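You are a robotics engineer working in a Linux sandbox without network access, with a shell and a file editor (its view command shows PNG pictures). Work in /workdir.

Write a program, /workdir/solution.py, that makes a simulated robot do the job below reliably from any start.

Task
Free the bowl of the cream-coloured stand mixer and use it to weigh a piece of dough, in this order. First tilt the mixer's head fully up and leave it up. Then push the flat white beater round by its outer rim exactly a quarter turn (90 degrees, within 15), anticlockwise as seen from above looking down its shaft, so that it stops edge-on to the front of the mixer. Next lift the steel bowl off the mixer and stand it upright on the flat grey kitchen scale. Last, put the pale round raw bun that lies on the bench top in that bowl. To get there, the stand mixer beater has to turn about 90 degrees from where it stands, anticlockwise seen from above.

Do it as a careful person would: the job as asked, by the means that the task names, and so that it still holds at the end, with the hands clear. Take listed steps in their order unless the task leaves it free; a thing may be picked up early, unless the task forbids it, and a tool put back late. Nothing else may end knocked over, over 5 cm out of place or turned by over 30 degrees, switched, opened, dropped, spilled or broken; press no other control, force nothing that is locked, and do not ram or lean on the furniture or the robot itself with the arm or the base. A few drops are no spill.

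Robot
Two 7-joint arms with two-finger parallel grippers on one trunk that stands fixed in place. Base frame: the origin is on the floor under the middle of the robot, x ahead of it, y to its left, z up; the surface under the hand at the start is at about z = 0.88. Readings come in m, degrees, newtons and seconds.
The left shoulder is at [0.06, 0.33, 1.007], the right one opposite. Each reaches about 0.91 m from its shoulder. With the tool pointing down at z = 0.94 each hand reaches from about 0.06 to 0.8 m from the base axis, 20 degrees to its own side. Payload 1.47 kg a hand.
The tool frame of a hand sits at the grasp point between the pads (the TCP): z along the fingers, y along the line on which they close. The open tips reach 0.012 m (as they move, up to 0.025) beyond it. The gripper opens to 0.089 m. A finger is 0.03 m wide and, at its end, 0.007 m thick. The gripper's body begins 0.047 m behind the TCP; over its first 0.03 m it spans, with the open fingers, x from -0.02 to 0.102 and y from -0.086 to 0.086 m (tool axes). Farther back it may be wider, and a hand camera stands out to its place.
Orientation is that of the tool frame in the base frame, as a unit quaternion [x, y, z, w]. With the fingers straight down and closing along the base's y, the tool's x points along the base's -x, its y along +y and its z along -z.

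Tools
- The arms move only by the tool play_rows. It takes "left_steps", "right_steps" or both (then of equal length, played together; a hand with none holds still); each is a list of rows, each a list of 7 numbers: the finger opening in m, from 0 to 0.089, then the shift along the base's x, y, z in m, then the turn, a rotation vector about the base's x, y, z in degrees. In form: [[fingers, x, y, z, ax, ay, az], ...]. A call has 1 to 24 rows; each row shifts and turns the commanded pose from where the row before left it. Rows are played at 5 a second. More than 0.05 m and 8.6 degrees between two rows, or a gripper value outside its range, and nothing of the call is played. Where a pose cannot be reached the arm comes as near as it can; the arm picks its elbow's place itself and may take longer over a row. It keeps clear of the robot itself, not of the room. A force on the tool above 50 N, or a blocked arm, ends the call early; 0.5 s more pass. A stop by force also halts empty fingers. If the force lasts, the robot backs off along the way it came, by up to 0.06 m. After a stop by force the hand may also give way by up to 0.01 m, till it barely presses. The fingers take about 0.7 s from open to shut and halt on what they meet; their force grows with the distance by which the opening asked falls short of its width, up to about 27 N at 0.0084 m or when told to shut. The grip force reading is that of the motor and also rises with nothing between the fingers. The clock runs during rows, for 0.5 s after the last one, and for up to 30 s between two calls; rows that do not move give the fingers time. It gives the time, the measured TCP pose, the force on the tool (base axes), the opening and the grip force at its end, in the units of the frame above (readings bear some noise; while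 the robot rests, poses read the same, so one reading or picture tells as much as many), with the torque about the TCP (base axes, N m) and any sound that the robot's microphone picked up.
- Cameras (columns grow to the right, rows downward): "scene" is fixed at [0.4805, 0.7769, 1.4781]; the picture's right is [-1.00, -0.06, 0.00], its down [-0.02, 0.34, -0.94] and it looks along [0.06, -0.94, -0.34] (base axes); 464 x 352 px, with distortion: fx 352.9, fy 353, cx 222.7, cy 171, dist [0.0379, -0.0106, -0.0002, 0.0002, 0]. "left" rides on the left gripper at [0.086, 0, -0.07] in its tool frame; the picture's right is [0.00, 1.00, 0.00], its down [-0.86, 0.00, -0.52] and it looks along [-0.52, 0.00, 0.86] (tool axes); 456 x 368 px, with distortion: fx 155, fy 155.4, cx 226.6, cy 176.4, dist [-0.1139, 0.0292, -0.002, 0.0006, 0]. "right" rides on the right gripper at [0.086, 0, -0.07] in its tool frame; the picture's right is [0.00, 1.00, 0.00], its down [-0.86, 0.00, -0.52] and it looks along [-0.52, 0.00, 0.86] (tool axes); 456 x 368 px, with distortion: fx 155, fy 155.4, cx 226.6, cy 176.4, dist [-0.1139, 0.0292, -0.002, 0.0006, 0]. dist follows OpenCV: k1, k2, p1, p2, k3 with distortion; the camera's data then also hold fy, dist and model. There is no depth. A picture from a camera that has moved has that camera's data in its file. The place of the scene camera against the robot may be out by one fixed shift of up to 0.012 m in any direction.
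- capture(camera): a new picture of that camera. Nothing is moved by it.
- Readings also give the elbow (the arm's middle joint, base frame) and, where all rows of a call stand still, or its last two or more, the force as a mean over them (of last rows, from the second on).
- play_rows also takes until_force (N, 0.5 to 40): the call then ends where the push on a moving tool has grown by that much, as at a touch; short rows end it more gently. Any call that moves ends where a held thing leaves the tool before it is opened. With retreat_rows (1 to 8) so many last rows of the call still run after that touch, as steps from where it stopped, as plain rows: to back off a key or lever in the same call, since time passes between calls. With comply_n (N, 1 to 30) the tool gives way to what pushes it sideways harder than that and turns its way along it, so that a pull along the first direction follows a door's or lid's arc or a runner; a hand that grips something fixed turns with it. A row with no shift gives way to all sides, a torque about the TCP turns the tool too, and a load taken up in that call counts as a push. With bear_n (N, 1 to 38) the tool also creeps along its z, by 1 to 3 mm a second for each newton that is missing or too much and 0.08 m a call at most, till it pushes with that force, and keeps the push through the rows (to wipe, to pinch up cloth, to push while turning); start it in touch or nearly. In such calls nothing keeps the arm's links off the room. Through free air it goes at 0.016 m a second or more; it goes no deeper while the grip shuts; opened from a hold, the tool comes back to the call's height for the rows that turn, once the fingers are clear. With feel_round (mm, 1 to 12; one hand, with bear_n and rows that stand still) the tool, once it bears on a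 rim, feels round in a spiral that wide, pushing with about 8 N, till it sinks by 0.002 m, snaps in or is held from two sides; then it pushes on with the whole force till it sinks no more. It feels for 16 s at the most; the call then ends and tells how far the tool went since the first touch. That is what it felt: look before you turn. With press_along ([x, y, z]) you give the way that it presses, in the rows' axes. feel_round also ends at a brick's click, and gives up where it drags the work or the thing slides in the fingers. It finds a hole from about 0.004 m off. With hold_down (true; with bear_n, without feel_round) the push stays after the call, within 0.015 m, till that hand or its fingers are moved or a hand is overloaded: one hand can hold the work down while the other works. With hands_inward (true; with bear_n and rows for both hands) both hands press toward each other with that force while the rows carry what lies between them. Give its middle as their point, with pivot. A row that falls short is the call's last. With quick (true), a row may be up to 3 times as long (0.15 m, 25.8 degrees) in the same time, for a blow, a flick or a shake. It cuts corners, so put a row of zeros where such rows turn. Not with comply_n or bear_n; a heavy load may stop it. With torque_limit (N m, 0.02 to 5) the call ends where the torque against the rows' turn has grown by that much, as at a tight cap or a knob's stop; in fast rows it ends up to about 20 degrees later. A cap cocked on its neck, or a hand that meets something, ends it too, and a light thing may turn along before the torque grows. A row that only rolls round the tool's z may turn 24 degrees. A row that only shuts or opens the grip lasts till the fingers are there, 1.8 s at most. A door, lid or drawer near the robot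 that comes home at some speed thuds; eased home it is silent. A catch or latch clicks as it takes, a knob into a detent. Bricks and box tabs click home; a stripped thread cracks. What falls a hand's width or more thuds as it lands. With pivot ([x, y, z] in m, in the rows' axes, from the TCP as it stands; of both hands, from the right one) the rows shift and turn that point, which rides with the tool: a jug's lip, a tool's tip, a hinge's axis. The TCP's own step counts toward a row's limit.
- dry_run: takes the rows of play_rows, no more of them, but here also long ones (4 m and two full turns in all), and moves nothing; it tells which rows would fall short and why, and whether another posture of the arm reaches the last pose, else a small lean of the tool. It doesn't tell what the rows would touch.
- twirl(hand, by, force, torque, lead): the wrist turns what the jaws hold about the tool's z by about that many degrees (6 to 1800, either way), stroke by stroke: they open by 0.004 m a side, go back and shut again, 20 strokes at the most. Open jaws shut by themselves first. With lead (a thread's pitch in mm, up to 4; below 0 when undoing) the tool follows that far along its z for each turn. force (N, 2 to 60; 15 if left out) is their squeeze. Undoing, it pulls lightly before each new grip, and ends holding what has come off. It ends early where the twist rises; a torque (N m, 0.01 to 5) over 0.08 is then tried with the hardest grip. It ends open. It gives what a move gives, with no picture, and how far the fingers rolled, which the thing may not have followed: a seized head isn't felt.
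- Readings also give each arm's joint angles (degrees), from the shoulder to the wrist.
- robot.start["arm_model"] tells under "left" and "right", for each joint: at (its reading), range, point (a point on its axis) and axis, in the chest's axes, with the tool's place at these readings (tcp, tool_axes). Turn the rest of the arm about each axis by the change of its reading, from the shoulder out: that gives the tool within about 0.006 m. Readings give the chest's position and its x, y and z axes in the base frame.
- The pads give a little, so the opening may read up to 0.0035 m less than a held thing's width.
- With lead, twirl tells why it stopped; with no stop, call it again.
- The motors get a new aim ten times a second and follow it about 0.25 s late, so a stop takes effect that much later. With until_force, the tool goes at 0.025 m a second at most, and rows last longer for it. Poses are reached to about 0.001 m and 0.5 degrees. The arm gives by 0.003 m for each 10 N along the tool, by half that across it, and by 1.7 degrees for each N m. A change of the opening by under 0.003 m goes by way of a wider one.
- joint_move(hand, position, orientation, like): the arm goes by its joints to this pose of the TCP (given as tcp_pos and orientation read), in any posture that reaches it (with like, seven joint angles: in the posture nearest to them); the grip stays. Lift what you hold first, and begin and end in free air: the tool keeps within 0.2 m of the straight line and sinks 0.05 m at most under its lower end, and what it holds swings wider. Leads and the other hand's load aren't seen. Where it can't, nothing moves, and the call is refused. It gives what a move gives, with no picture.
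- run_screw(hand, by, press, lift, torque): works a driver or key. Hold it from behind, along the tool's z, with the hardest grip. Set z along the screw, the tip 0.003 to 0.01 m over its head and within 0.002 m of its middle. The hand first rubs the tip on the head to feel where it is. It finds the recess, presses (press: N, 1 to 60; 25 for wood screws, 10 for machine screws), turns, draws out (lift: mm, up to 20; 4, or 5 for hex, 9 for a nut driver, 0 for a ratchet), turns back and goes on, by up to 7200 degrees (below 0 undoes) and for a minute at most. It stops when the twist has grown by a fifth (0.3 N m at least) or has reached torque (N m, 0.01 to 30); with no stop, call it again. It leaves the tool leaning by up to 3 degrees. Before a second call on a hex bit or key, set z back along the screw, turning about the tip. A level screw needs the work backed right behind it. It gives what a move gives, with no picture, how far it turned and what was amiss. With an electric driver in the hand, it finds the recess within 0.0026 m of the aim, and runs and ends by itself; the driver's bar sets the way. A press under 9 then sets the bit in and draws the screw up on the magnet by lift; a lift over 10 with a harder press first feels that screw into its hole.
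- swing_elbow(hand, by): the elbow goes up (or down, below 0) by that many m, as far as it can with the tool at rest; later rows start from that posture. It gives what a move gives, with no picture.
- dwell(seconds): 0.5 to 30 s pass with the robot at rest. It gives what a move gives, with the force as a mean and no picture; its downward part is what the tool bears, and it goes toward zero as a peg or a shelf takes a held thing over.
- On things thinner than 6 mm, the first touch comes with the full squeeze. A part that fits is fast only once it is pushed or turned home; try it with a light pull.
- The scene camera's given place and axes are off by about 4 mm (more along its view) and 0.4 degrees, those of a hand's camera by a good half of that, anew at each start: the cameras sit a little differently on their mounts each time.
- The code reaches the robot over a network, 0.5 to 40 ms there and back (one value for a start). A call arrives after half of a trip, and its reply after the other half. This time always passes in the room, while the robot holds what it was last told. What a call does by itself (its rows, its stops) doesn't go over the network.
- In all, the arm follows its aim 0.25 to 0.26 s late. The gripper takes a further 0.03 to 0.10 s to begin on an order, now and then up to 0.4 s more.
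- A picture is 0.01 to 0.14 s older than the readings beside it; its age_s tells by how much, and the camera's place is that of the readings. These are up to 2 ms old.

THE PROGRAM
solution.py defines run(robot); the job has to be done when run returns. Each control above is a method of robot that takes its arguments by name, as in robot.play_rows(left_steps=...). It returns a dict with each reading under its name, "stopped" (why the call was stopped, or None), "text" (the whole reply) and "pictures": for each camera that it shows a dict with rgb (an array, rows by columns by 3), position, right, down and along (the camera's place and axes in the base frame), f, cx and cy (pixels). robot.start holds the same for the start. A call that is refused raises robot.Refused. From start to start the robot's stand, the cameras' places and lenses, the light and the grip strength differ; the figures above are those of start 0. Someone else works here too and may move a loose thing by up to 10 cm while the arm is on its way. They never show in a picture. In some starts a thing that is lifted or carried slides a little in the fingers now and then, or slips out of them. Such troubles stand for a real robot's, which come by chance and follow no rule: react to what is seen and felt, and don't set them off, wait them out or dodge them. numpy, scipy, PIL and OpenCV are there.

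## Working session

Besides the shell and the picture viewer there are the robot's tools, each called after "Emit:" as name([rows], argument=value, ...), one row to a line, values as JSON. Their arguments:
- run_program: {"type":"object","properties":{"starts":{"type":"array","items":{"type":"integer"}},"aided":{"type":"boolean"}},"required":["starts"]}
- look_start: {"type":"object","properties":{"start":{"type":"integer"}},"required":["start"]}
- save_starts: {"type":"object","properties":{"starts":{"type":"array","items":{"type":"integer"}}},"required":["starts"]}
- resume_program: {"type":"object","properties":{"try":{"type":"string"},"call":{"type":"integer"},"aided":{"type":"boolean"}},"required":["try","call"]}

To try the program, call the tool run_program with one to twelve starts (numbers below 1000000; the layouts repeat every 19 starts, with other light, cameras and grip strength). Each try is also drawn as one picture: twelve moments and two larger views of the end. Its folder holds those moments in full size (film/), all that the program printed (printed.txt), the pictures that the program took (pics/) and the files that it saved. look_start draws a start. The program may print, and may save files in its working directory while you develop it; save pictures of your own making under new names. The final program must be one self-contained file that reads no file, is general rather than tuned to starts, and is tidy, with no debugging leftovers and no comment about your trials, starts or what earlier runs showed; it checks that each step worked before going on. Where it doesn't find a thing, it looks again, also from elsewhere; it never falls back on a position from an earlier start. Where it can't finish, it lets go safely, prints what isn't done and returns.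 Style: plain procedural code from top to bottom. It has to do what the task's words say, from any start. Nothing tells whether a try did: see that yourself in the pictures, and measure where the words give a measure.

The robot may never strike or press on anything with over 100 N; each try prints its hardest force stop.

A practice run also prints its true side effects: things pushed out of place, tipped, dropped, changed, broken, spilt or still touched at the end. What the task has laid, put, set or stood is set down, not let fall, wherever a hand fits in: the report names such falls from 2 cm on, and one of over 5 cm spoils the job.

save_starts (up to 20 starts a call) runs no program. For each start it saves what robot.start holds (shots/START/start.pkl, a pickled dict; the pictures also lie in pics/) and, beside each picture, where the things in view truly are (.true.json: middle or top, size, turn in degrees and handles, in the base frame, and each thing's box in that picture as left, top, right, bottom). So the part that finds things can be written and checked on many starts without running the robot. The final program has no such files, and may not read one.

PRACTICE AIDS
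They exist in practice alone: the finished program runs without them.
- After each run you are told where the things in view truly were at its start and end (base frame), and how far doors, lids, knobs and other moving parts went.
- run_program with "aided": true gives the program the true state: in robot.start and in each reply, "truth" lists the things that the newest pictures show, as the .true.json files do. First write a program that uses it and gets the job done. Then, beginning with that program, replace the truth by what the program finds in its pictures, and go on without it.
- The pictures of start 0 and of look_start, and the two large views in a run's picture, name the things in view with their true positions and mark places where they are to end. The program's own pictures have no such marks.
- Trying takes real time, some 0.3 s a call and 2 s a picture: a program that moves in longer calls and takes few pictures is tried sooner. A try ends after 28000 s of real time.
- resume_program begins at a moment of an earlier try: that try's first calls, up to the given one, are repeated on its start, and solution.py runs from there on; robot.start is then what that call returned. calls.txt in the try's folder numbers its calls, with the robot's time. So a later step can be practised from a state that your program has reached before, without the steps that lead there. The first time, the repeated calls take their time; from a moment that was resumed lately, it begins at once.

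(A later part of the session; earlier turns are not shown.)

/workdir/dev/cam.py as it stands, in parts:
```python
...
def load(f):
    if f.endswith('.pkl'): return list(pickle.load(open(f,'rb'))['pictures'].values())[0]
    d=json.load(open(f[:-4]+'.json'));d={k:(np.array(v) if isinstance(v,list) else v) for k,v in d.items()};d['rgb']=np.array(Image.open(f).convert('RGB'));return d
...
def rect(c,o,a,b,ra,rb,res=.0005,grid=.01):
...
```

View /workdir/runs/013_start9/film.png

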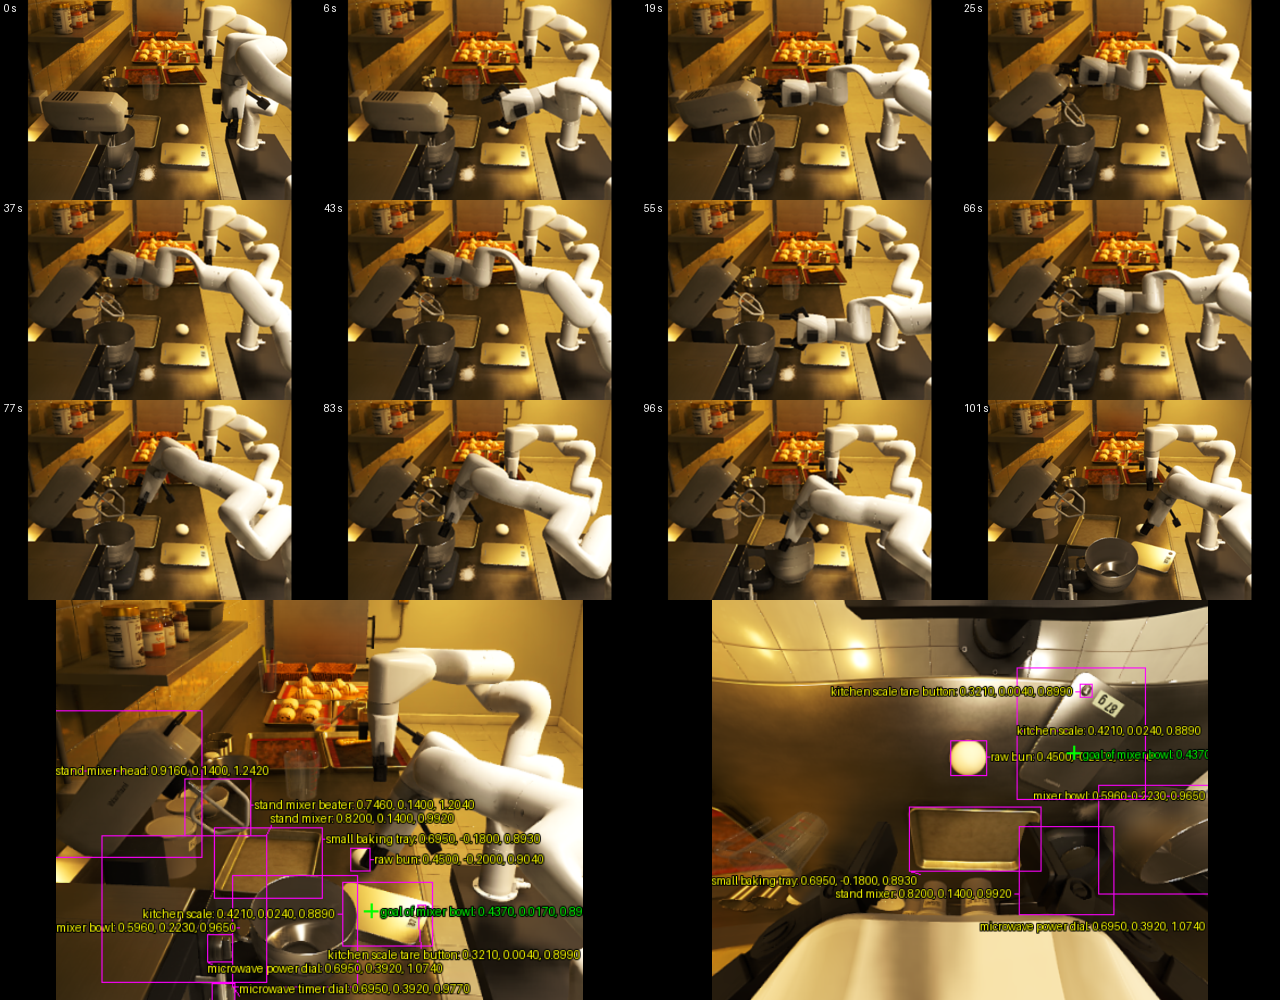

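```bash
cd /workdir/dev; cat > v1.py <<'EOF'
from cam import *
import sys
def get(run,name):
    for d in pickle.load(open(f'/workdir/runs/{run}/data.pk','rb')):
        if d[0]==name:return d
def T(d,name):
    return [t for t in d[2] if t['name']==name and 'centre' in t][0]
if __name__=='__main__':
  ims=[]
  for run in('013_start0','013_start3','013_start6'):
    row=[]
    for n in('h1','b2','w0','w1','s0'):
        d=get(run,n);c=d[1];o=np.array([.75,.14,.92])
        im=rect(c,o,[0,-1,0],[0,0,-1],(.05,.17),(-.18,0),res=.0004)
        row.append(im)
    ims.append(np.hstack(row))
  Image.fromarray(np.vstack(ims)).save('/workdir/m.png')
EOF
python3 v1.py
```

```text
(no output)
```

View /workdir/m.png

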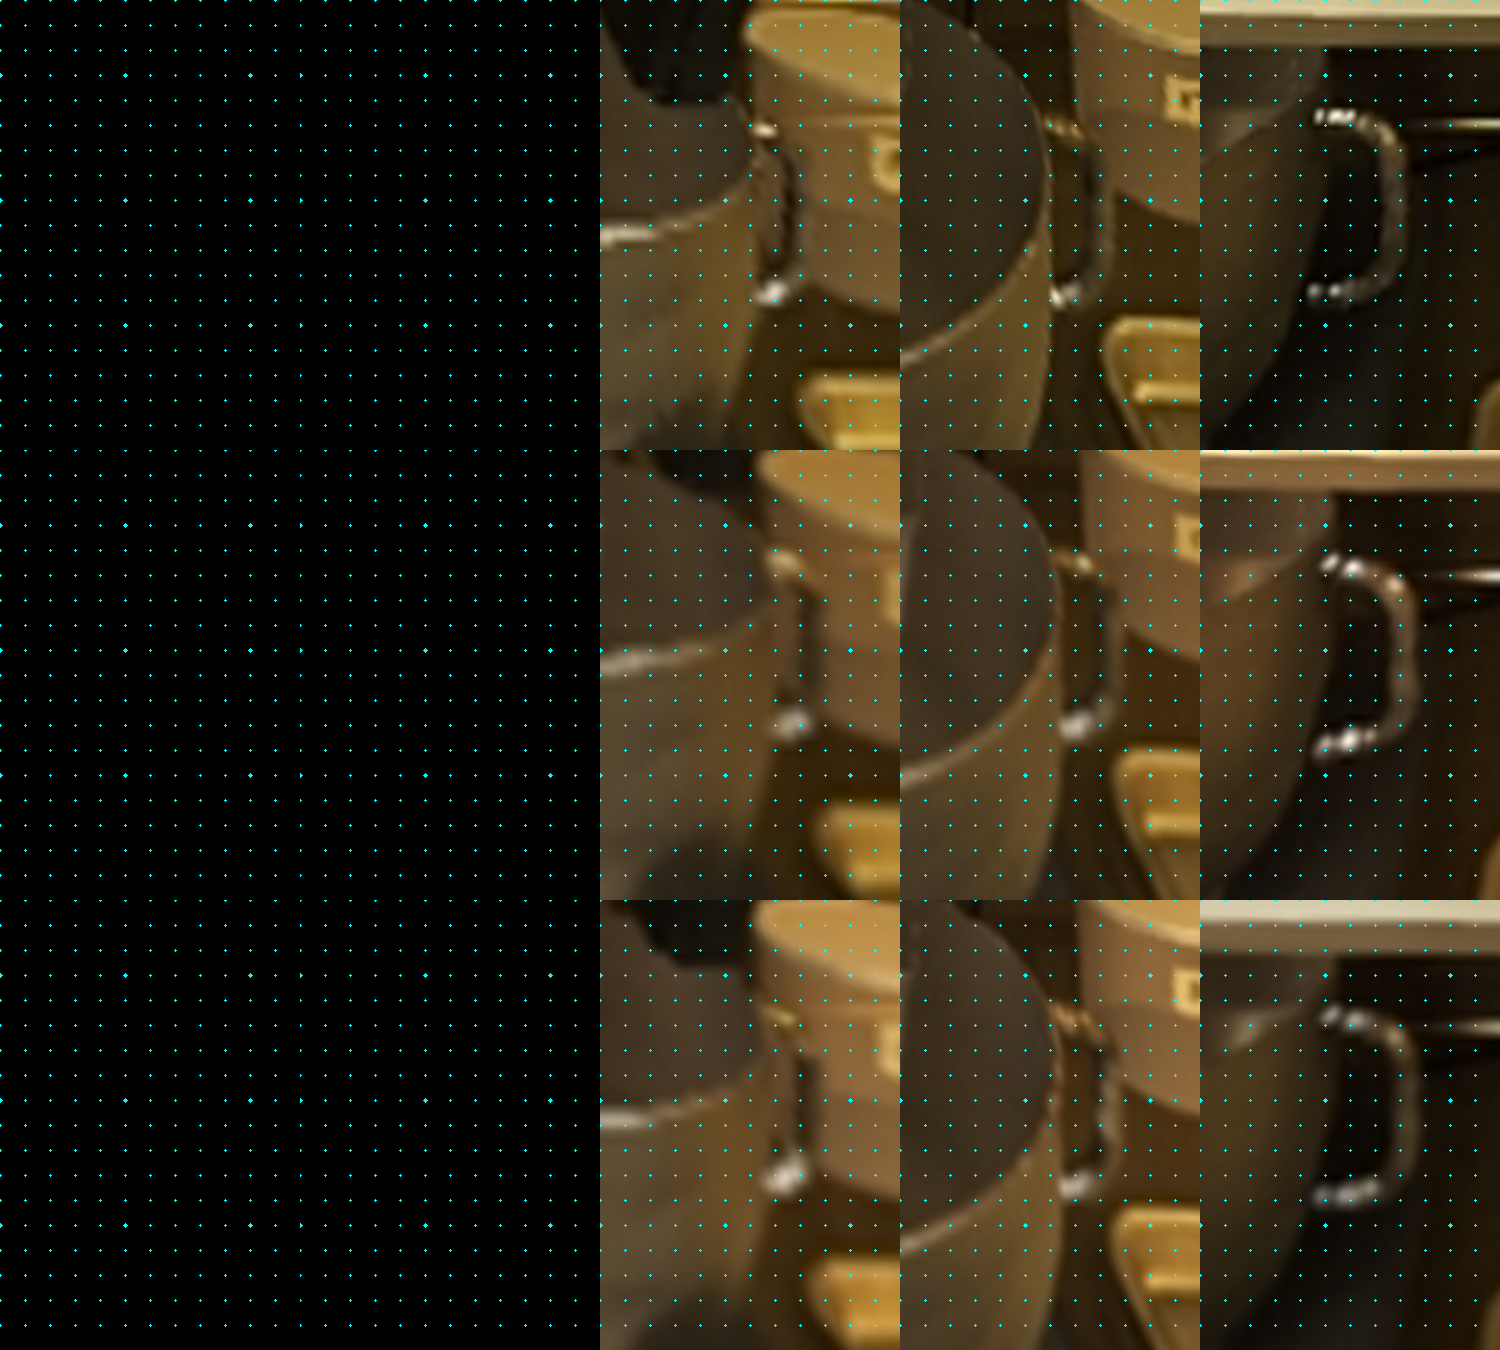

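```bash
cd /workdir; ls; ls dev; cat dev/lib.py; cat dev/a3.py; cat dev/mk.sh
```

```text
dev
m.png
m_left.png
m_right.png
m_scene.png
pics
runs
shots
solution.py
start0
summ.py
a1.py
a2.py
a3.py
bsim.py
cam.py
dm.py
e1.py
e2.py
e3.py
e4.py
e5.py
e6.py
e7.py
e8.py
ikl.py
kin.py
lib.py
mk.sh
mont.py
t1.py
t2.py
t3.py
t4.py
t5.py
v1.py
import numpy as np, pickle, cv2
from scipy.spatial.transform import Rotation as Rot
np.set_printoptions(precision=4,suppress=True,linewidth=160)
ST={}
def rot(a,deg): 
    a=np.asarray(a,float); return Rot.from_rotvec(a/np.linalg.norm(a)*np.radians(deg)).as_matrix()
def ori(yaw,pitch,roll):
    return rot([0,0,1],yaw)@rot([0,1,0],90+pitch)@rot([0,0,1],roll)
def note(r):
    ST.update({k:v for k,v in r.items() if k!='pictures'}); return r
def pose(h): return np.array(ST[h+'_tcp_pos']),Rot.from_quat(ST[h+'_orientation']).as_matrix()
CMD={}
def rows_to(h,ways,grip,step=0.04,astep=8):
    p,R=CMD.get(h) or pose(h);rows=[]
    pm,Rm=pose(h)
    if np.linalg.norm(p-pm)>.008 or Rot.from_matrix(R@Rm.T).magnitude()>.05:p,R=pm,Rm;print('resync')
    for p2,R2 in ways:
        if R2 is None:R2=R
        p2=np.asarray(p2,float)
        v=Rot.from_matrix(R2@R.T).as_rotvec(degrees=True)
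        n=max(1,int(np.ceil(max(np.linalg.norm(p2-p)/step,np.linalg.norm(v)/astep))))
        rows+=[[float(grip),*map(float,(p2-p)/n),*map(float,v/n)]]*n
        p,R=p2,R2
    CMD[h]=(p,R)
    return rows
def show(tag,h):
    p,R=pose(h)
    print(tag,'t',ST['time'],'p',p,'z',R[:,2].round(3),'F',ST[h+'_ft_force'],'T',ST[h+'_torque'],'open',ST[h+'_opening'],ST[h+'_gripper_force'],'q',np.round(ST[h+'_joint angles']).astype(int).tolist(),'stop',ST['stopped'],[l for l in ST['text'].split('\n') if not l.startswith(('left','right','chest','time'))])
def go(robot,h,ways,grip,step=0.04,astep=8,tag='go',**kw):
    rows=rows_to(h,ways,grip,step,astep)+[[grip,0,0,0,0,0,0]]*kw.pop('rest',1)
    for i in range(0,len(rows),24):
        r=note(robot.play_rows(**{h+'_steps':rows[i:i+24]},**kw))
        if r['stopped']:CMD.pop(h);break
    show(tag,h);return r
def fingers(robot,h,g,n=1):
    r=note(robot.play_rows(**{h+'_steps':[[g,0,0,0,0,0,0]]*n}));show('fingers',h);return r
def jmove(robot,h,p,R,like=None):
    kw={} if like is None else {'like':list(like)}
    r=note(robot.joint_move(hand=h,position=list(map(float,p)),orientation=Rot.from_matrix(R).as_quat().tolist(),**kw));CMD[h]=(np.array(p,float),R);show('jm',h);return r
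def snap(robot,cam,name):
    r=robot.capture(camera=cam);note(r)
    pickle.dump(r,open(name+'.pkl','wb'));return r['pictures'][cam]
def truth(name):
    for t in ST.get('truth') or []:
        if t['name']==name:return t
    return {}
def tnow():
    print('   head',truth('stand mixer head').get('now'),'beater',truth('stand mixer beater').get('now'),'bowl',{k:v for k,v in truth('mixer bowl').items() if k in('centre','tilt','yaw','foot_top_z')})

def unit(v): return np.asarray(v,float)/np.linalg.norm(v)
DATA=[];LAST={}
def watch(tag):
    for t in ST.get('truth') or []:
        c=t.get('centre') or t.get('top')
        n=t['name']+('' if 'centre' in t else ' top')
        if t['name'] in('stand mixer head','stand mixer beater') or c is None: continue
        if n in LAST and np.linalg.norm(np.array(c)-LAST[n]['c'])>.004: print('      MOVED',tag,ST['time'],n,LAST[n]['c'],'->',c,t.get('yaw'),t.get('tilt'))
        if n not in LAST or np.linalg.norm(np.array(c)-LAST[n]['c'])>.004: LAST[n]=dict(t,c=c)
        LAST[n].update(t)
_show=show
def show(tag,h):
    p,R=pose(h)
    print(tag,'t',ST['time'],'p',p.round(3),'F',ST[h+'_ft_force'],'T',ST[h+'_torque'],'op',ST[h+'_opening'],ST[h+'_gripper_force'],'q',np.round(ST[h+'_joint angles']).astype(int).tolist(),ST['stopped'] or '',{k:v for k,v in ST.items() if k in EXTRA})
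    watch(tag)
EXTRA=set()
def note(r):
    for k in EXTRA: ST.pop(k,None)
    EXTRA.clear()
    for k in r:
        if k not in BASE and 'allow a turn' not in k: EXTRA.add(k)
    ST.update({k:v for k,v in r.items() if k!='pictures'}); return r
BASE={'stopped','text','time','chest position','chest axes','truth','pictures','arm_model','left','right','scene'}|{h+k for h in('left','right') for k in('_tcp_pos','_orientation','_ft_force','_torque','_opening','_gripper_force','_joint angles','_elbow')}
def snap(robot,cam,name):
    r=note(robot.capture(camera=cam));watch(name)
    DATA.append((name,r['pictures'][cam],r.get('truth'),{h:pose(h) for h in('left','right')}))
    pickle.dump(DATA,open('data.pk','wb'));return r['pictures'][cam]
def from_cam(c,R): return np.array(c)-R@[.086,0,-.07]
import builtins
def print(*a):
    with open('log.txt','a') as f: builtins.print(*a,file=f)
_go=go
def go(robot,h,*a,**k):
    r=_go(robot,h,*a,**k)
    if 'out of reach' in r['text'] or 'passed its limit' in r['text']: raise RuntimeError(r['text'][-300:])
    return r
def tr(name):
    return LAST[name]
def run(robot):
    note(robot.start);watch('start')
    for c in('left','right','scene'):DATA.append(('start_'+c,robot.start['pictures'][c],robot.start['truth'],None))
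    rs=np.random.RandomState(int(robot.start['pictures']['left']['rgb'].sum())%100000)
    L='left';Rr='right'
    HOME=([.46,.25,1.22],ori(0,65,0),[95,-50,-45,110,-55,90,-125])
    jmove(robot,L,*HOME);snap(robot,L,'m0')
    R=ori(12,15,-90)
    go(robot,L,[([.46,.27,1.26],R)],.089);snap(robot,L,'m1')
    H=truth('stand mixer head');piv=np.array(H['pivot']);h=np.array(H['handles'][0])
    go(robot,L,[(from_cam(h+[-.19,.02,.08],R),R)],.089);snap(robot,L,'h0')
    R=ori(12,5,-90);go(robot,L,[(from_cam(h+[-.18,0,-.03],R),R)],.089);snap(robot,L,'h1')
    go(robot,L,[(h-.08*R[:,2],R)],.04);snap(robot,L,'h2')
    H=truth('stand mixer head');piv=np.array(H['pivot']);h=np.array(H['handles'][0])
    e=rs.uniform(-1,1,3)*.003;print('err',e)
    R0=R;slack=np.zeros(3)
    def A(th):
        R=rot([0,1,0],-.36*th)@R0;return e+slack+piv+rot([0,1,0],th)@(h-piv)-0.013*R[:,2],R
    go(robot,L,[A(0)],.04,step=.02,until_force=8);fingers(robot,L,0);fingers(robot,L,0,2)
    th=0
    while th<54:
        F=np.array(ST['left_mean force']);t=rot([0,1,0],th+10.5)[:,2]
        print('    th %.1f tang %.1f rad %.1f lat %.1f'%(th,F@t,-F@rot([0,1,0],th+10.5)[:,0],F[1]),'head',truth('stand mixer head').get('now'),'slack',slack)
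        if th>45 and F@t<-9:break
        slack+=(F-(F@t)*t)*.00015
        nx=min(th+8,47) if th<47 else th+.4
        go(robot,L,[A(x) for x in np.linspace(th,nx,5 if th<47 else 2)[1:]],0,rest=4,tag='arc');th=nx
    go(robot,L,[A(th-.2)],0)
    fingers(robot,L,0.02,2);tnow()
    p,R=pose(L);go(robot,L,[(p-0.06*R[:,2],R)],.02,step=.02);tnow()
    Rh=rot([0,1,0],50);o=piv+Rh@(np.array([-.205,0,-.044]));a=Rh@[0,0,1];f=Rh@[-1,0,0];l=np.array([0,1.,0])
    mid=o-.07*a
    R=ori(4,0,-90);u=R[:,2]
    R1=ori(10,10,-90)
    go(robot,L,[(from_cam(mid+[-.22,0,.12],R1),R1)],.089);snap(robot,L,'b0')
    v0=(from_cam(mid+[-.2,-.06,.06],R1),R1);v1=(from_cam(mid+[-.2,.03,-.03],R),R)
    go(robot,L,[v0],.089);snap(robot,L,'b1')
    go(robot,L,[v1],.089);snap(robot,L,'b2')
    def P(phi):
        c,s=np.cos(np.radians(phi)),np.sin(np.radians(phi))
        return e+o-.088*a+.05*(c*l+s*f)+l*(.012+.0075*max(s,0))-np.array([0,0,.026*c])-u*.01,R
    p,R=P(-12)
    go(robot,L,[(p-.07*u,R)],0)
    go(robot,L,[(p,R)],0,step=.015,until_force=5)
    go(robot,L,[P(t) for t in np.linspace(-8,89,22)],0,step=.01,rest=2,tag='push');tnow()
    p,R=P(89)
    go(robot,L,[(p+[0,.015,0],R),(p+[-.1,.015,0],R)],0,step=.02);tnow()
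    go(robot,L,[v1],.089);snap(robot,L,'b4')
    go(robot,L,[v0],.089);snap(robot,L,'b5');tnow()
    go(robot,L,[([.46,.27,1.26],R1)],.089)
    c=np.array([h[0]+.096,h[1],1.071])
    R=ori(0,65,0)
    jmove(robot,L,*HOME);snap(robot,L,'w0')
    go(robot,L,[(from_cam(c+[-.23,.0,.15],R),R)],.089);snap(robot,L,'w1')
    go(robot,L,[(from_cam(c+[-.19,.1,.12],R),R)],.089);snap(robot,L,'w2')
    go(robot,Rr,[([.44,-.06,1.17],ori(0,90,0))],.089);snap(robot,Rr,'s0')
    go(robot,Rr,[([.42,-.22,1.15],ori(0,90,0))],.089);snap(robot,Rr,'s1')
    B=tr('mixer bowl');c=np.array(B['centre'])+[0,.018,0];c[2]=1.071
    g=c+[0,.096,-.025]
    go(robot,L,[(g+[-.015,0,.06],R)],.03);snap(robot,L,'w3')
    go(robot,L,[(g,R)],.03,step=.015,until_force=5)
    fingers(robot,L,0);fingers(robot,L,0,2);tnow()
    go(robot,L,[(g+[0,0,.045],R)],0,step=.005,rest=3,tag='lift');tnow();snap(robot,L,'w4')
    go(robot,L,[(g+[-.15,0,.045],R)],0,step=.015,rest=3,tag='out');tnow()
    snap(robot,Rr,'s3')
    def pan(): return np.array(tr('kitchen scale pan top')['top'])
    t=pan()+[0,.096,.151-.025]
    go(robot,L,[(t+[0,0,.045],R)],0,step=.015,rest=3,tag='over');tnow()
    snap(robot,Rr,'s4');snap(robot,L,'w5')
    t=pan()+[0,.096,.151-.025]
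    go(robot,L,[(t+[0,0,.04],R)],0,step=.015,rest=3,tag='over2');tnow()
    go(robot,L,[(t+[0,0,-.01],R)],0,step=.0022,rest=0,until_force=6,tag='down');tnow()
    fingers(robot,L,.03,3);tnow()
    p=pose(L)[0]
    go(robot,L,[(p+[-.02,0,.08],R),([.35,.33,1.23],R)],.03,step=.025);tnow()
    snap(robot,Rr,'s5');snap(robot,L,'s6')
    bc=np.array([t[0],t[1]-.096,1.049])
    R=ori(0,90,0);go(robot,Rr,[(from_cam(bc+[-.06,-.04,.19],R),R)],.089);snap(robot,Rr,'s7')
    b=np.array(tr('raw bun')['c'])
    R=ori(-20,95,0)
    go(robot,Rr,[([b[0],b[1]-.02,1.13],R)],.089);snap(robot,Rr,'u0')
    b=np.array(tr('raw bun')['centre'])
    go(robot,Rr,[(b+[0,0,.08],R)],.089,step=.025);snap(robot,Rr,'u1')
    b=np.array(tr('raw bun')['centre'])
    go(robot,Rr,[(b+[0,0,.06],R),(b+[0,0,.002],R)],.089,step=.015,until_force=5);snap(robot,Rr,'u2')
    fingers(robot,Rr,.054,3)
    go(robot,Rr,[(b+[0,0,.03],R)],.054,step=.015,rest=3,tag='blift');snap(robot,Rr,'u3')
    go(robot,Rr,[([b[0],b[1],1.1],R)],.054,step=.025,rest=3,tag='bup')
    R=ori(-35,95,0)
    go(robot,Rr,[([bc[0],bc[1],1.1],R)],.054,step=.025,rest=3,tag='bover');snap(robot,Rr,'u4')
    R=ori(-35,105,0)
    go(robot,Rr,[([bc[0],bc[1],1.02],R),([bc[0],bc[1],.934],R)],.054,step=.01,rest=3,until_force=3,tag='bdown');snap(robot,Rr,'u5');tnow()
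    fingers(robot,Rr,.077,3)
    go(robot,Rr,[([bc[0],bc[1],1.02],R),([bc[0],bc[1],1.1],ori(-35,95,0))],.077,step=.015)
    R=ori(0,90,0);go(robot,Rr,[(from_cam(bc+[-.05,-.04,.19],R),R)],.089);snap(robot,Rr,'u6');tnow()
#!/bin/sh
cat /workdir/dev/lib.py /workdir/dev/$1.py > /workdir/solution.py
```

```bash
cd /workdir; cat dev/cam.py dev/v1.py dev/dm.py dev/ikl.py; ls runs; ls runs/013_start9; cat runs/013_start9/calls.txt | head -120; nproc; free -g
```

```text
import numpy as np,cv2,pickle,json
from PIL import Image,ImageDraw
from lib import rot,ori
def load(f):
    if f.endswith('.pkl'): return list(pickle.load(open(f,'rb'))['pictures'].values())[0]
    d=json.load(open(f[:-4]+'.json'));d={k:(np.array(v) if isinstance(v,list) else v) for k,v in d.items()};d['rgb']=np.array(Image.open(f).convert('RGB'));return d
def project(c,P):
    P=np.asarray(P,float);d=P-c['position'];z=d@c['along'];x=d@c['right']/z;y=d@c['down']/z
    k1,k2,p1,p2,k3=c['dist'];r2=x*x+y*y;k=1+k1*r2+k2*r2**2+k3*r2**3
    u=c['f']*(x*k+2*p1*x*y+p2*(r2+2*x*x))+c['cx'];v=c['fy']*(y*k+p1*(r2+2*y*y)+2*p2*x*y)+c['cy']
    return np.stack([np.where(z>0,u,-1e3),v],-1)
def rect(c,o,a,b,ra,rb,res=.0005,grid=.01):
    A=np.arange(*ra,res);B=np.arange(*rb,res)
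    P=np.array(o)+A[None,:,None]*np.array(a)+B[:,None,None]*np.array(b)
    uv=project(c,P).astype(np.float32);im=cv2.remap(c['rgb'],uv[...,0],uv[...,1],cv2.INTER_CUBIC).copy()
    if grid:
        for x in np.arange(np.ceil(ra[0]/grid-1e-6),ra[1]/grid):
            for y in np.arange(np.ceil(rb[0]/grid-1e-6),rb[1]/grid):
                cv2.circle(im,(int(round((x*grid-ra[0])/res)),int(round((y*grid-rb[0])/res))),2 if (x%5==0 and y%5==0) else 1,(255,0,0) if (x==0 or y==0) else (0,255,255),-1)
    return im
from cam import *
import sys
def get(run,name):
    for d in pickle.load(open(f'/workdir/runs/{run}/data.pk','rb')):
        if d[0]==name:return d
def T(d,name):
    return [t for t in d[2] if t['name']==name and 'centre' in t][0]
if __name__=='__main__':
  ims=[]
  for run in('013_start0','013_start3','013_start6'):
    row=[]
    for n in('h1','b2','w0','w1','s0'):
        d=get(run,n);c=d[1];o=np.array([.75,.14,.92])
        im=rect(c,o,[0,-1,0],[0,0,-1],(.05,.17),(-.18,0),res=.0004)
        row.append(im)
    ims.append(np.hstack(row))
  Image.fromarray(np.vstack(ims)).save('/workdir/m.png')
import sys,pickle,numpy as np
from PIL import Image,ImageDraw
out=sys.argv[1];sc=float(sys.argv[2]);nc=int(sys.argv[3]);names=sys.argv[4].split(',');fs=sys.argv[5:]
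ims=[]
for f in fs:
    D=pickle.load(open(f if f.endswith('.pk') else f+'/data.pk','rb'))
    for d in D:
        if d[0] in names or names==['all']:
            im=Image.fromarray(d[1]['rgb'])
            im=im.resize((int(im.width*sc),int(im.height*sc)),Image.LANCZOS);ImageDraw.Draw(im).text((3,3),f[-22:]+' '+d[0],fill=(0,255,0));ims.append(im)
w=max(i.width for i in ims);h=max(i.height for i in ims)
W=Image.new('RGB',(w*nc,h*((len(ims)+nc-1)//nc)))
for i,im in enumerate(ims):W.paste(im,((i%nc)*w,(i//nc)*h))
W.save(out)
from scipy.optimize import least_squares
def fk(m,q):
    R=np.eye(3);t=np.zeros(3)
    for p,a,d in zip(np.array(m['point']),m['axis'],np.array(q)-m['at']):
        r=rot(a,d);t=R@(p-r@p)+t;R=R@r
    return R@m['tcp']+t+ST['chest position'],R@np.array(m['tool_axes']).T
def ik(m,p,R,q0):
    def f(q):
        a,b=fk(m,q);return np.r_[a-p,0.2*Rot.from_matrix(b@R.T).as_rotvec(),1e-4*np.radians(q-q0)]
    return least_squares(f,q0,max_nfev=60).x
002_start0
003_start1
004_start1
005_start1
006_start1
007_start1
008_start1
009_start0
009_start8
010_start1
010_start8
011_start0
011_start8
012_start1
012_start8
013_start0
013_start10
013_start11
013_start12
013_start13
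013_start2
013_start3
013_start4
013_start5
013_start6
013_start7
013_start9
calls.txt
data.pk
film
film.png
log.txt
pics
printed.txt
solution.py
1 1.3 s joint_move
2 1.4 s capture
3 4.9 s play_rows
4 5.0 s capture
5 6.1 s play_rows
6 6.1 s capture
7 7.5 s play_rows
8 7.5 s capture
9 9.1 s play_rows
10 9.1 s capture
11 12.6 s play_rows
12 13.7 s play_rows
13 14.7 s play_rows
14 16.8 s play_rows
15 18.9 s play_rows
16 21.1 s play_rows
17 23.2 s play_rows
18 25.4 s play_rows
19 27.5 s play_rows
20 29.0 s play_rows
21 30.6 s play_rows
22 32.3 s play_rows
23 33.8 s play_rows
24 35.4 s play_rows
25 36.9 s play_rows
26 38.5 s play_rows
27 40.0 s play_rows
28 41.5 s play_rows
29 43.1 s play_rows
30 44.6 s play_rows
31 46.1 s play_rows
32 47.1 s play_rows
33 49.1 s play_rows
34 50.6 s play_rows
35 52.5 s play_rows
36 52.6 s capture
37 53.9 s play_rows
38 54.0 s capture
39 55.3 s play_rows
40 55.4 s capture
41 56.7 s play_rows
42 60.2 s play_rows
43 65.6 s play_rows
44 67.5 s play_rows
45 68.9 s play_rows
46 68.9 s capture
47 70.2 s play_rows
48 70.3 s capture
49 71.8 s play_rows
50 75.0 s joint_move
51 75.0 s capture
52 76.9 s play_rows
53 77.0 s capture
54 78.5 s play_rows
55 78.5 s capture
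56 81.0 s play_rows
57 81.1 s capture
58 82.8 s play_rows
59 82.8 s capture
60 84.2 s play_rows
61 84.2 s capture
62 87.4 s play_rows
63 88.6 s play_rows
64 89.5 s play_rows
65 92.4 s play_rows
66 92.5 s capture
67 95.8 s play_rows
68 95.9 s capture
69 99.6 s play_rows
70 99.7 s capture
71 99.7 s capture
72 100.8 s play_rows
2
               total        used        free      shared  buff/cache   available
Mem:               3           0           3           0           0           3
Swap:              0           0           0
```

```bash
cd /workdir; tail -n 45 runs/013_start9/log.txt | cut -c1-260; tail -n 30 runs/013_start9/calls.txt; python dev/dm.py m.png 1 4 w0,w1,w2,w3,w4,s0,s1,s3,s4,w5 runs/013_start9
```

```text
go t 52.5 p [0.57  0.236 1.303] F [0.4, 0.5, -0.3] T [-0.01, -0.02, 0.0] op 0.089 0.1 q [59, -33, -29, 122, -93, 45, -7]  {}
go t 53.9 p [0.589 0.177 1.243] F [-0.2, -0.1, 0.2] T [-0.01, 0.04, 0.03] op 0.089 0.1 q [60, -23, -28, 123, -98, 45, 7]  {}
go t 55.3 p [0.6   0.26  1.166] F [0.8, 0.1, 0.3] T [0.0, 0.03, 0.02] op 0.089 0.1 q [58, -28, -42, 136, -143, 38, 39]  {}
go t 56.7 p [0.649 0.194 1.148] F [0.6, 0.2, -0.6] T [-0.02, -0.02, 0.04] op 0.0002 23.0 q [65, -10, -44, 126, -139, 40, 48]  {}
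go t 60.2 p [0.72  0.198 1.15 ] F [-0.4, 0.2, 1.9] T [-0.01, 0.0, 0.0] op 0.0002 22.9 q [59, 9, -47, 109, -142, 28, 62]  {}
push t 65.6 p [0.681 0.158 1.22 ] F [-0.9, 0.2, 0.0] T [0.01, -0.02, -0.01] op 0.0002 22.4 q [63, -2, -43, 110, -125, 31, 37]  {'left_mean force': [-0.41, -0.21, 0.29], 'right_mean force': [-0.09, 0.04, 0.02]}
   head 49.9 beater 91.6 bowl {'centre': [0.75, 0.122, 0.996], 'yaw': -90.0, 'tilt': 0, 'foot_top_z': [0.92, 1.071]}
go t 67.5 p [0.582 0.174 1.22 ] F [-0.7, 0.3, -0.4] T [0.0, -0.02, 0.02] op 0.0002 22.5 q [64, -27, -34, 132, -124, 46, 25]  {}
   head 49.9 beater 91.6 bowl {'centre': [0.75, 0.122, 0.996], 'yaw': -90.0, 'tilt': 0, 'foot_top_z': [0.92, 1.071]}
go t 68.9 p [0.6   0.261 1.165] F [0.2, 0.4, -0.4] T [-0.01, -0.04, 0.0] op 0.0887 0.1 q [62, -30, -45, 137, -143, 40, 37]  {}
go t 70.2 p [0.589 0.176 1.244] F [0.7, 0.0, -0.1] T [0.0, 0.04, 0.01] op 0.0887 0.0 q [65, -24, -31, 123, -100, 47, 7]  {}
   head 49.9 beater 91.6 bowl {'centre': [0.75, 0.122, 0.996], 'yaw': -90.0, 'tilt': 0, 'foot_top_z': [0.92, 1.071]}
go t 71.8 p [0.461 0.271 1.259] F [0.7, 0.0, 0.7] T [0.04, 0.01, -0.01] op 0.0887 0.0 q [56, -58, -20, 145, -93, 56, -10]  {}
jm t 75.0 p [0.46 0.25 1.22] F [0.4, 0.5, 0.5] T [-0.01, -0.02, 0.03] op 0.0887 0.1 q [92, -47, -39, 106, -49, 95, -132]  {}
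go t 76.9 p [0.627 0.139 1.195] F [-0.7, 0.3, -0.1] T [-0.03, -0.01, 0.0] op 0.0887 0.0 q [143, -29, -93, 75, -46, 83, -138]  {}
go t 78.5 p [0.666 0.24  1.164] F [-0.7, -1.4, -1.3] T [-0.03, -0.01, -0.03] op 0.0887 0.0 q [129, -34, -90, 80, -48, 77, -146]  {}
go t 81.0 p [ 0.44  -0.062  1.171] F [0.9, -1.0, 0.6] T [0.02, 0.03, -0.01] op 0.089 0.1 q [66, 2, -32, 82, 1, 97, -145]  {}
go t 82.8 p [ 0.42 -0.22  1.15] F [-0.6, 0.0, -0.3] T [0.01, 0.0, 0.0] op 0.089 0.1 q [63, -23, -35, 104, -13, 95, -150]  {}
go t 84.2 p [0.734 0.236 1.106] F [0.1, 0.5, 0.5] T [-0.02, -0.01, -0.02] op 0.0297 0.1 q [144, -43, -103, 71, -56, 74, -147]  {}
go t 87.4 p [0.75  0.236 1.045] F [0.0, -0.7, 0.7] T [0.03, 0.0, 0.01] op 0.0297 0.0 q [144, -48, -105, 76, -60, 68, -144]  {}
fingers t 88.6 p [0.75  0.236 1.045] F [-0.8, -0.9, 0.3] T [-0.02, 0.06, -0.03] op 0.007 27.9 q [144, -48, -105, 76, -60, 68, -144]  {'left_mean force': [-0.29, -0.2, 0.15], 'right_mean force': [-0.15, -0.02, -0.15]}
      MOVED fingers 88.6 mixer bowl [0.75, 0.122, 0.996] -> [0.754, 0.121, 0.996] -88.0 0
fingers t 89.5 p [0.75  0.236 1.045] F [-1.0, -0.5, 0.0] T [0.0, 0.04, -0.08] op 0.007 27.6 q [144, -48, -105, 76, -60, 68, -144]  {'left_mean force': [-0.84, -1.06, 0.1], 'right_mean force': [0.11, -0.07, -0.08]}
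   head 49.9 beater 91.6 bowl {'centre': [0.754, 0.121, 0.996], 'yaw': -88.0, 'tilt': 0, 'foot_top_z': [0.92, 1.071]}
lift t 92.4 p [0.75  0.236 1.09 ] F [0.1, 0.4, -5.2] T [0.59, 0.06, -0.01] op 0.007 27.8 q [147, -46, -104, 68, -58, 74, -147]  {'left_mean force': [0.15, -0.08, -5.62], 'right_mean force': [-0.24, -0.22, -0.07]}
      MOVED lift 92.4 mixer bowl [0.754, 0.121, 0.996] -> [0.753, 0.122, 1.04] -88.0 0
   head 49.9 beater 91.6 bowl {'centre': [0.753, 0.122, 1.04], 'yaw': -88.0, 'tilt': 0, 'foot_top_z': [0.964, 1.115]}
out t 95.8 p [0.598 0.237 1.09 ] F [-1.8, 0.0, -3.2] T [0.12, 0.07, -0.15] op 0.0057 26.8 q [104, -35, -72, 108, -50, 66, -138]  {'left_mean force': [-1.57, 0.34, -2.05], 'right_mean force': [-0.2, -0.24, -0.2]}
      MOVED out 95.8 mixer bowl [0.753, 0.122, 1.04] -> [0.582, 0.157, 0.959] -83.0 25
      MOVED out 95.8 mixer bowl top [0.75, 0.14, 0.926] -> [0.566, 0.199, 0.903] -83.0 None
   head 49.9 beater 91.6 bowl {'centre': [0.582, 0.157, 0.959], 'yaw': -83.0, 'tilt': 25, 'foot_top_z': [0.83, 1.088]}
over t 99.6 p [0.46  0.106 1.096] F [-3.8, 8.7, 36.0] T [0.18, -0.73, 0.22] op 0.0043 26.5 q [96, -34, -46, 123, -49, 69, -114]  {'left_mean force': [-4.31, 8.72, 35.78], 'right_mean force': [0.06, -0.1, -0.12]}
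      MOVED over 99.6 mixer bowl [0.582, 0.157, 0.959] -> [0.556, 0.107, 0.966] -33.0 62
      MOVED over 99.6 kitchen scale pan top [0.458, 0.01, 0.898] -> [0.44, 0.023, 0.913] -111.0 None
      MOVED over 99.6 mixer bowl top [0.566, 0.199, 0.903] -> [0.559, 0.174, 0.943] -33.0 None
      MOVED over 99.6 kitchen scale [0.44, 0.01, 0.889] -> [0.422, 0.028, 0.904] -111.0 14
      MOVED over 99.6 kitchen scale tare button [0.354, -0.045, 0.899] -> [0.323, 0.011, 0.927] None None
   head 49.9 beater 91.6 bowl {'centre': [0.556, 0.107, 0.966], 'yaw': -33.0, 'tilt': 62, 'foot_top_z': [0.799, 1.132]}
resync
over2 t 100.8 p [0.445 0.116 1.091] F [1.4, -0.6, -2.0] T [0.0, -0.03, -0.02] op 0.0002 22.5 q [95, -37, -43, 126, -48, 72, -114] stopped in row 3 (left hand): the force on the tool passed its limit at 54 N (the readings are from after the stop); the commanded
      MOVED over2 100.8 mixer bowl [0.556, 0.107, 0.966] -> [0.596, 0.22, 0.964] 4.0 12
      MOVED over2 100.8 kitchen scale pan top [0.44, 0.023, 0.913] -> [0.437, 0.017, 0.898] -111.0 None
      MOVED over2 100.8 mixer bowl top [0.559, 0.174, 0.943] -> [0.581, 0.205, 0.896] 4.0 None
      MOVED over2 100.8 kitchen scale [0.422, 0.028, 0.904] -> [0.421, 0.024, 0.889] -111.0 0
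      MOVED over2 100.8 kitchen scale tare button [0.323, 0.011, 0.927] -> [0.321, 0.004, 0.899] None None
43 65.6 s play_rows
44 67.5 s play_rows
45 68.9 s play_rows
46 68.9 s capture
47 70.2 s play_rows
48 70.3 s capture
49 71.8 s play_rows
50 75.0 s joint_move
51 75.0 s capture
52 76.9 s play_rows
53 77.0 s capture
54 78.5 s play_rows
55 78.5 s capture
56 81.0 s play_rows
57 81.1 s capture
58 82.8 s play_rows
59 82.8 s capture
60 84.2 s play_rows
61 84.2 s capture
62 87.4 s play_rows
63 88.6 s play_rows
64 89.5 s play_rows
65 92.4 s play_rows
66 92.5 s capture
67 95.8 s play_rows
68 95.9 s capture
69 99.6 s play_rows
70 99.7 s capture
71 99.7 s capture
72 100.8 s play_rows
```

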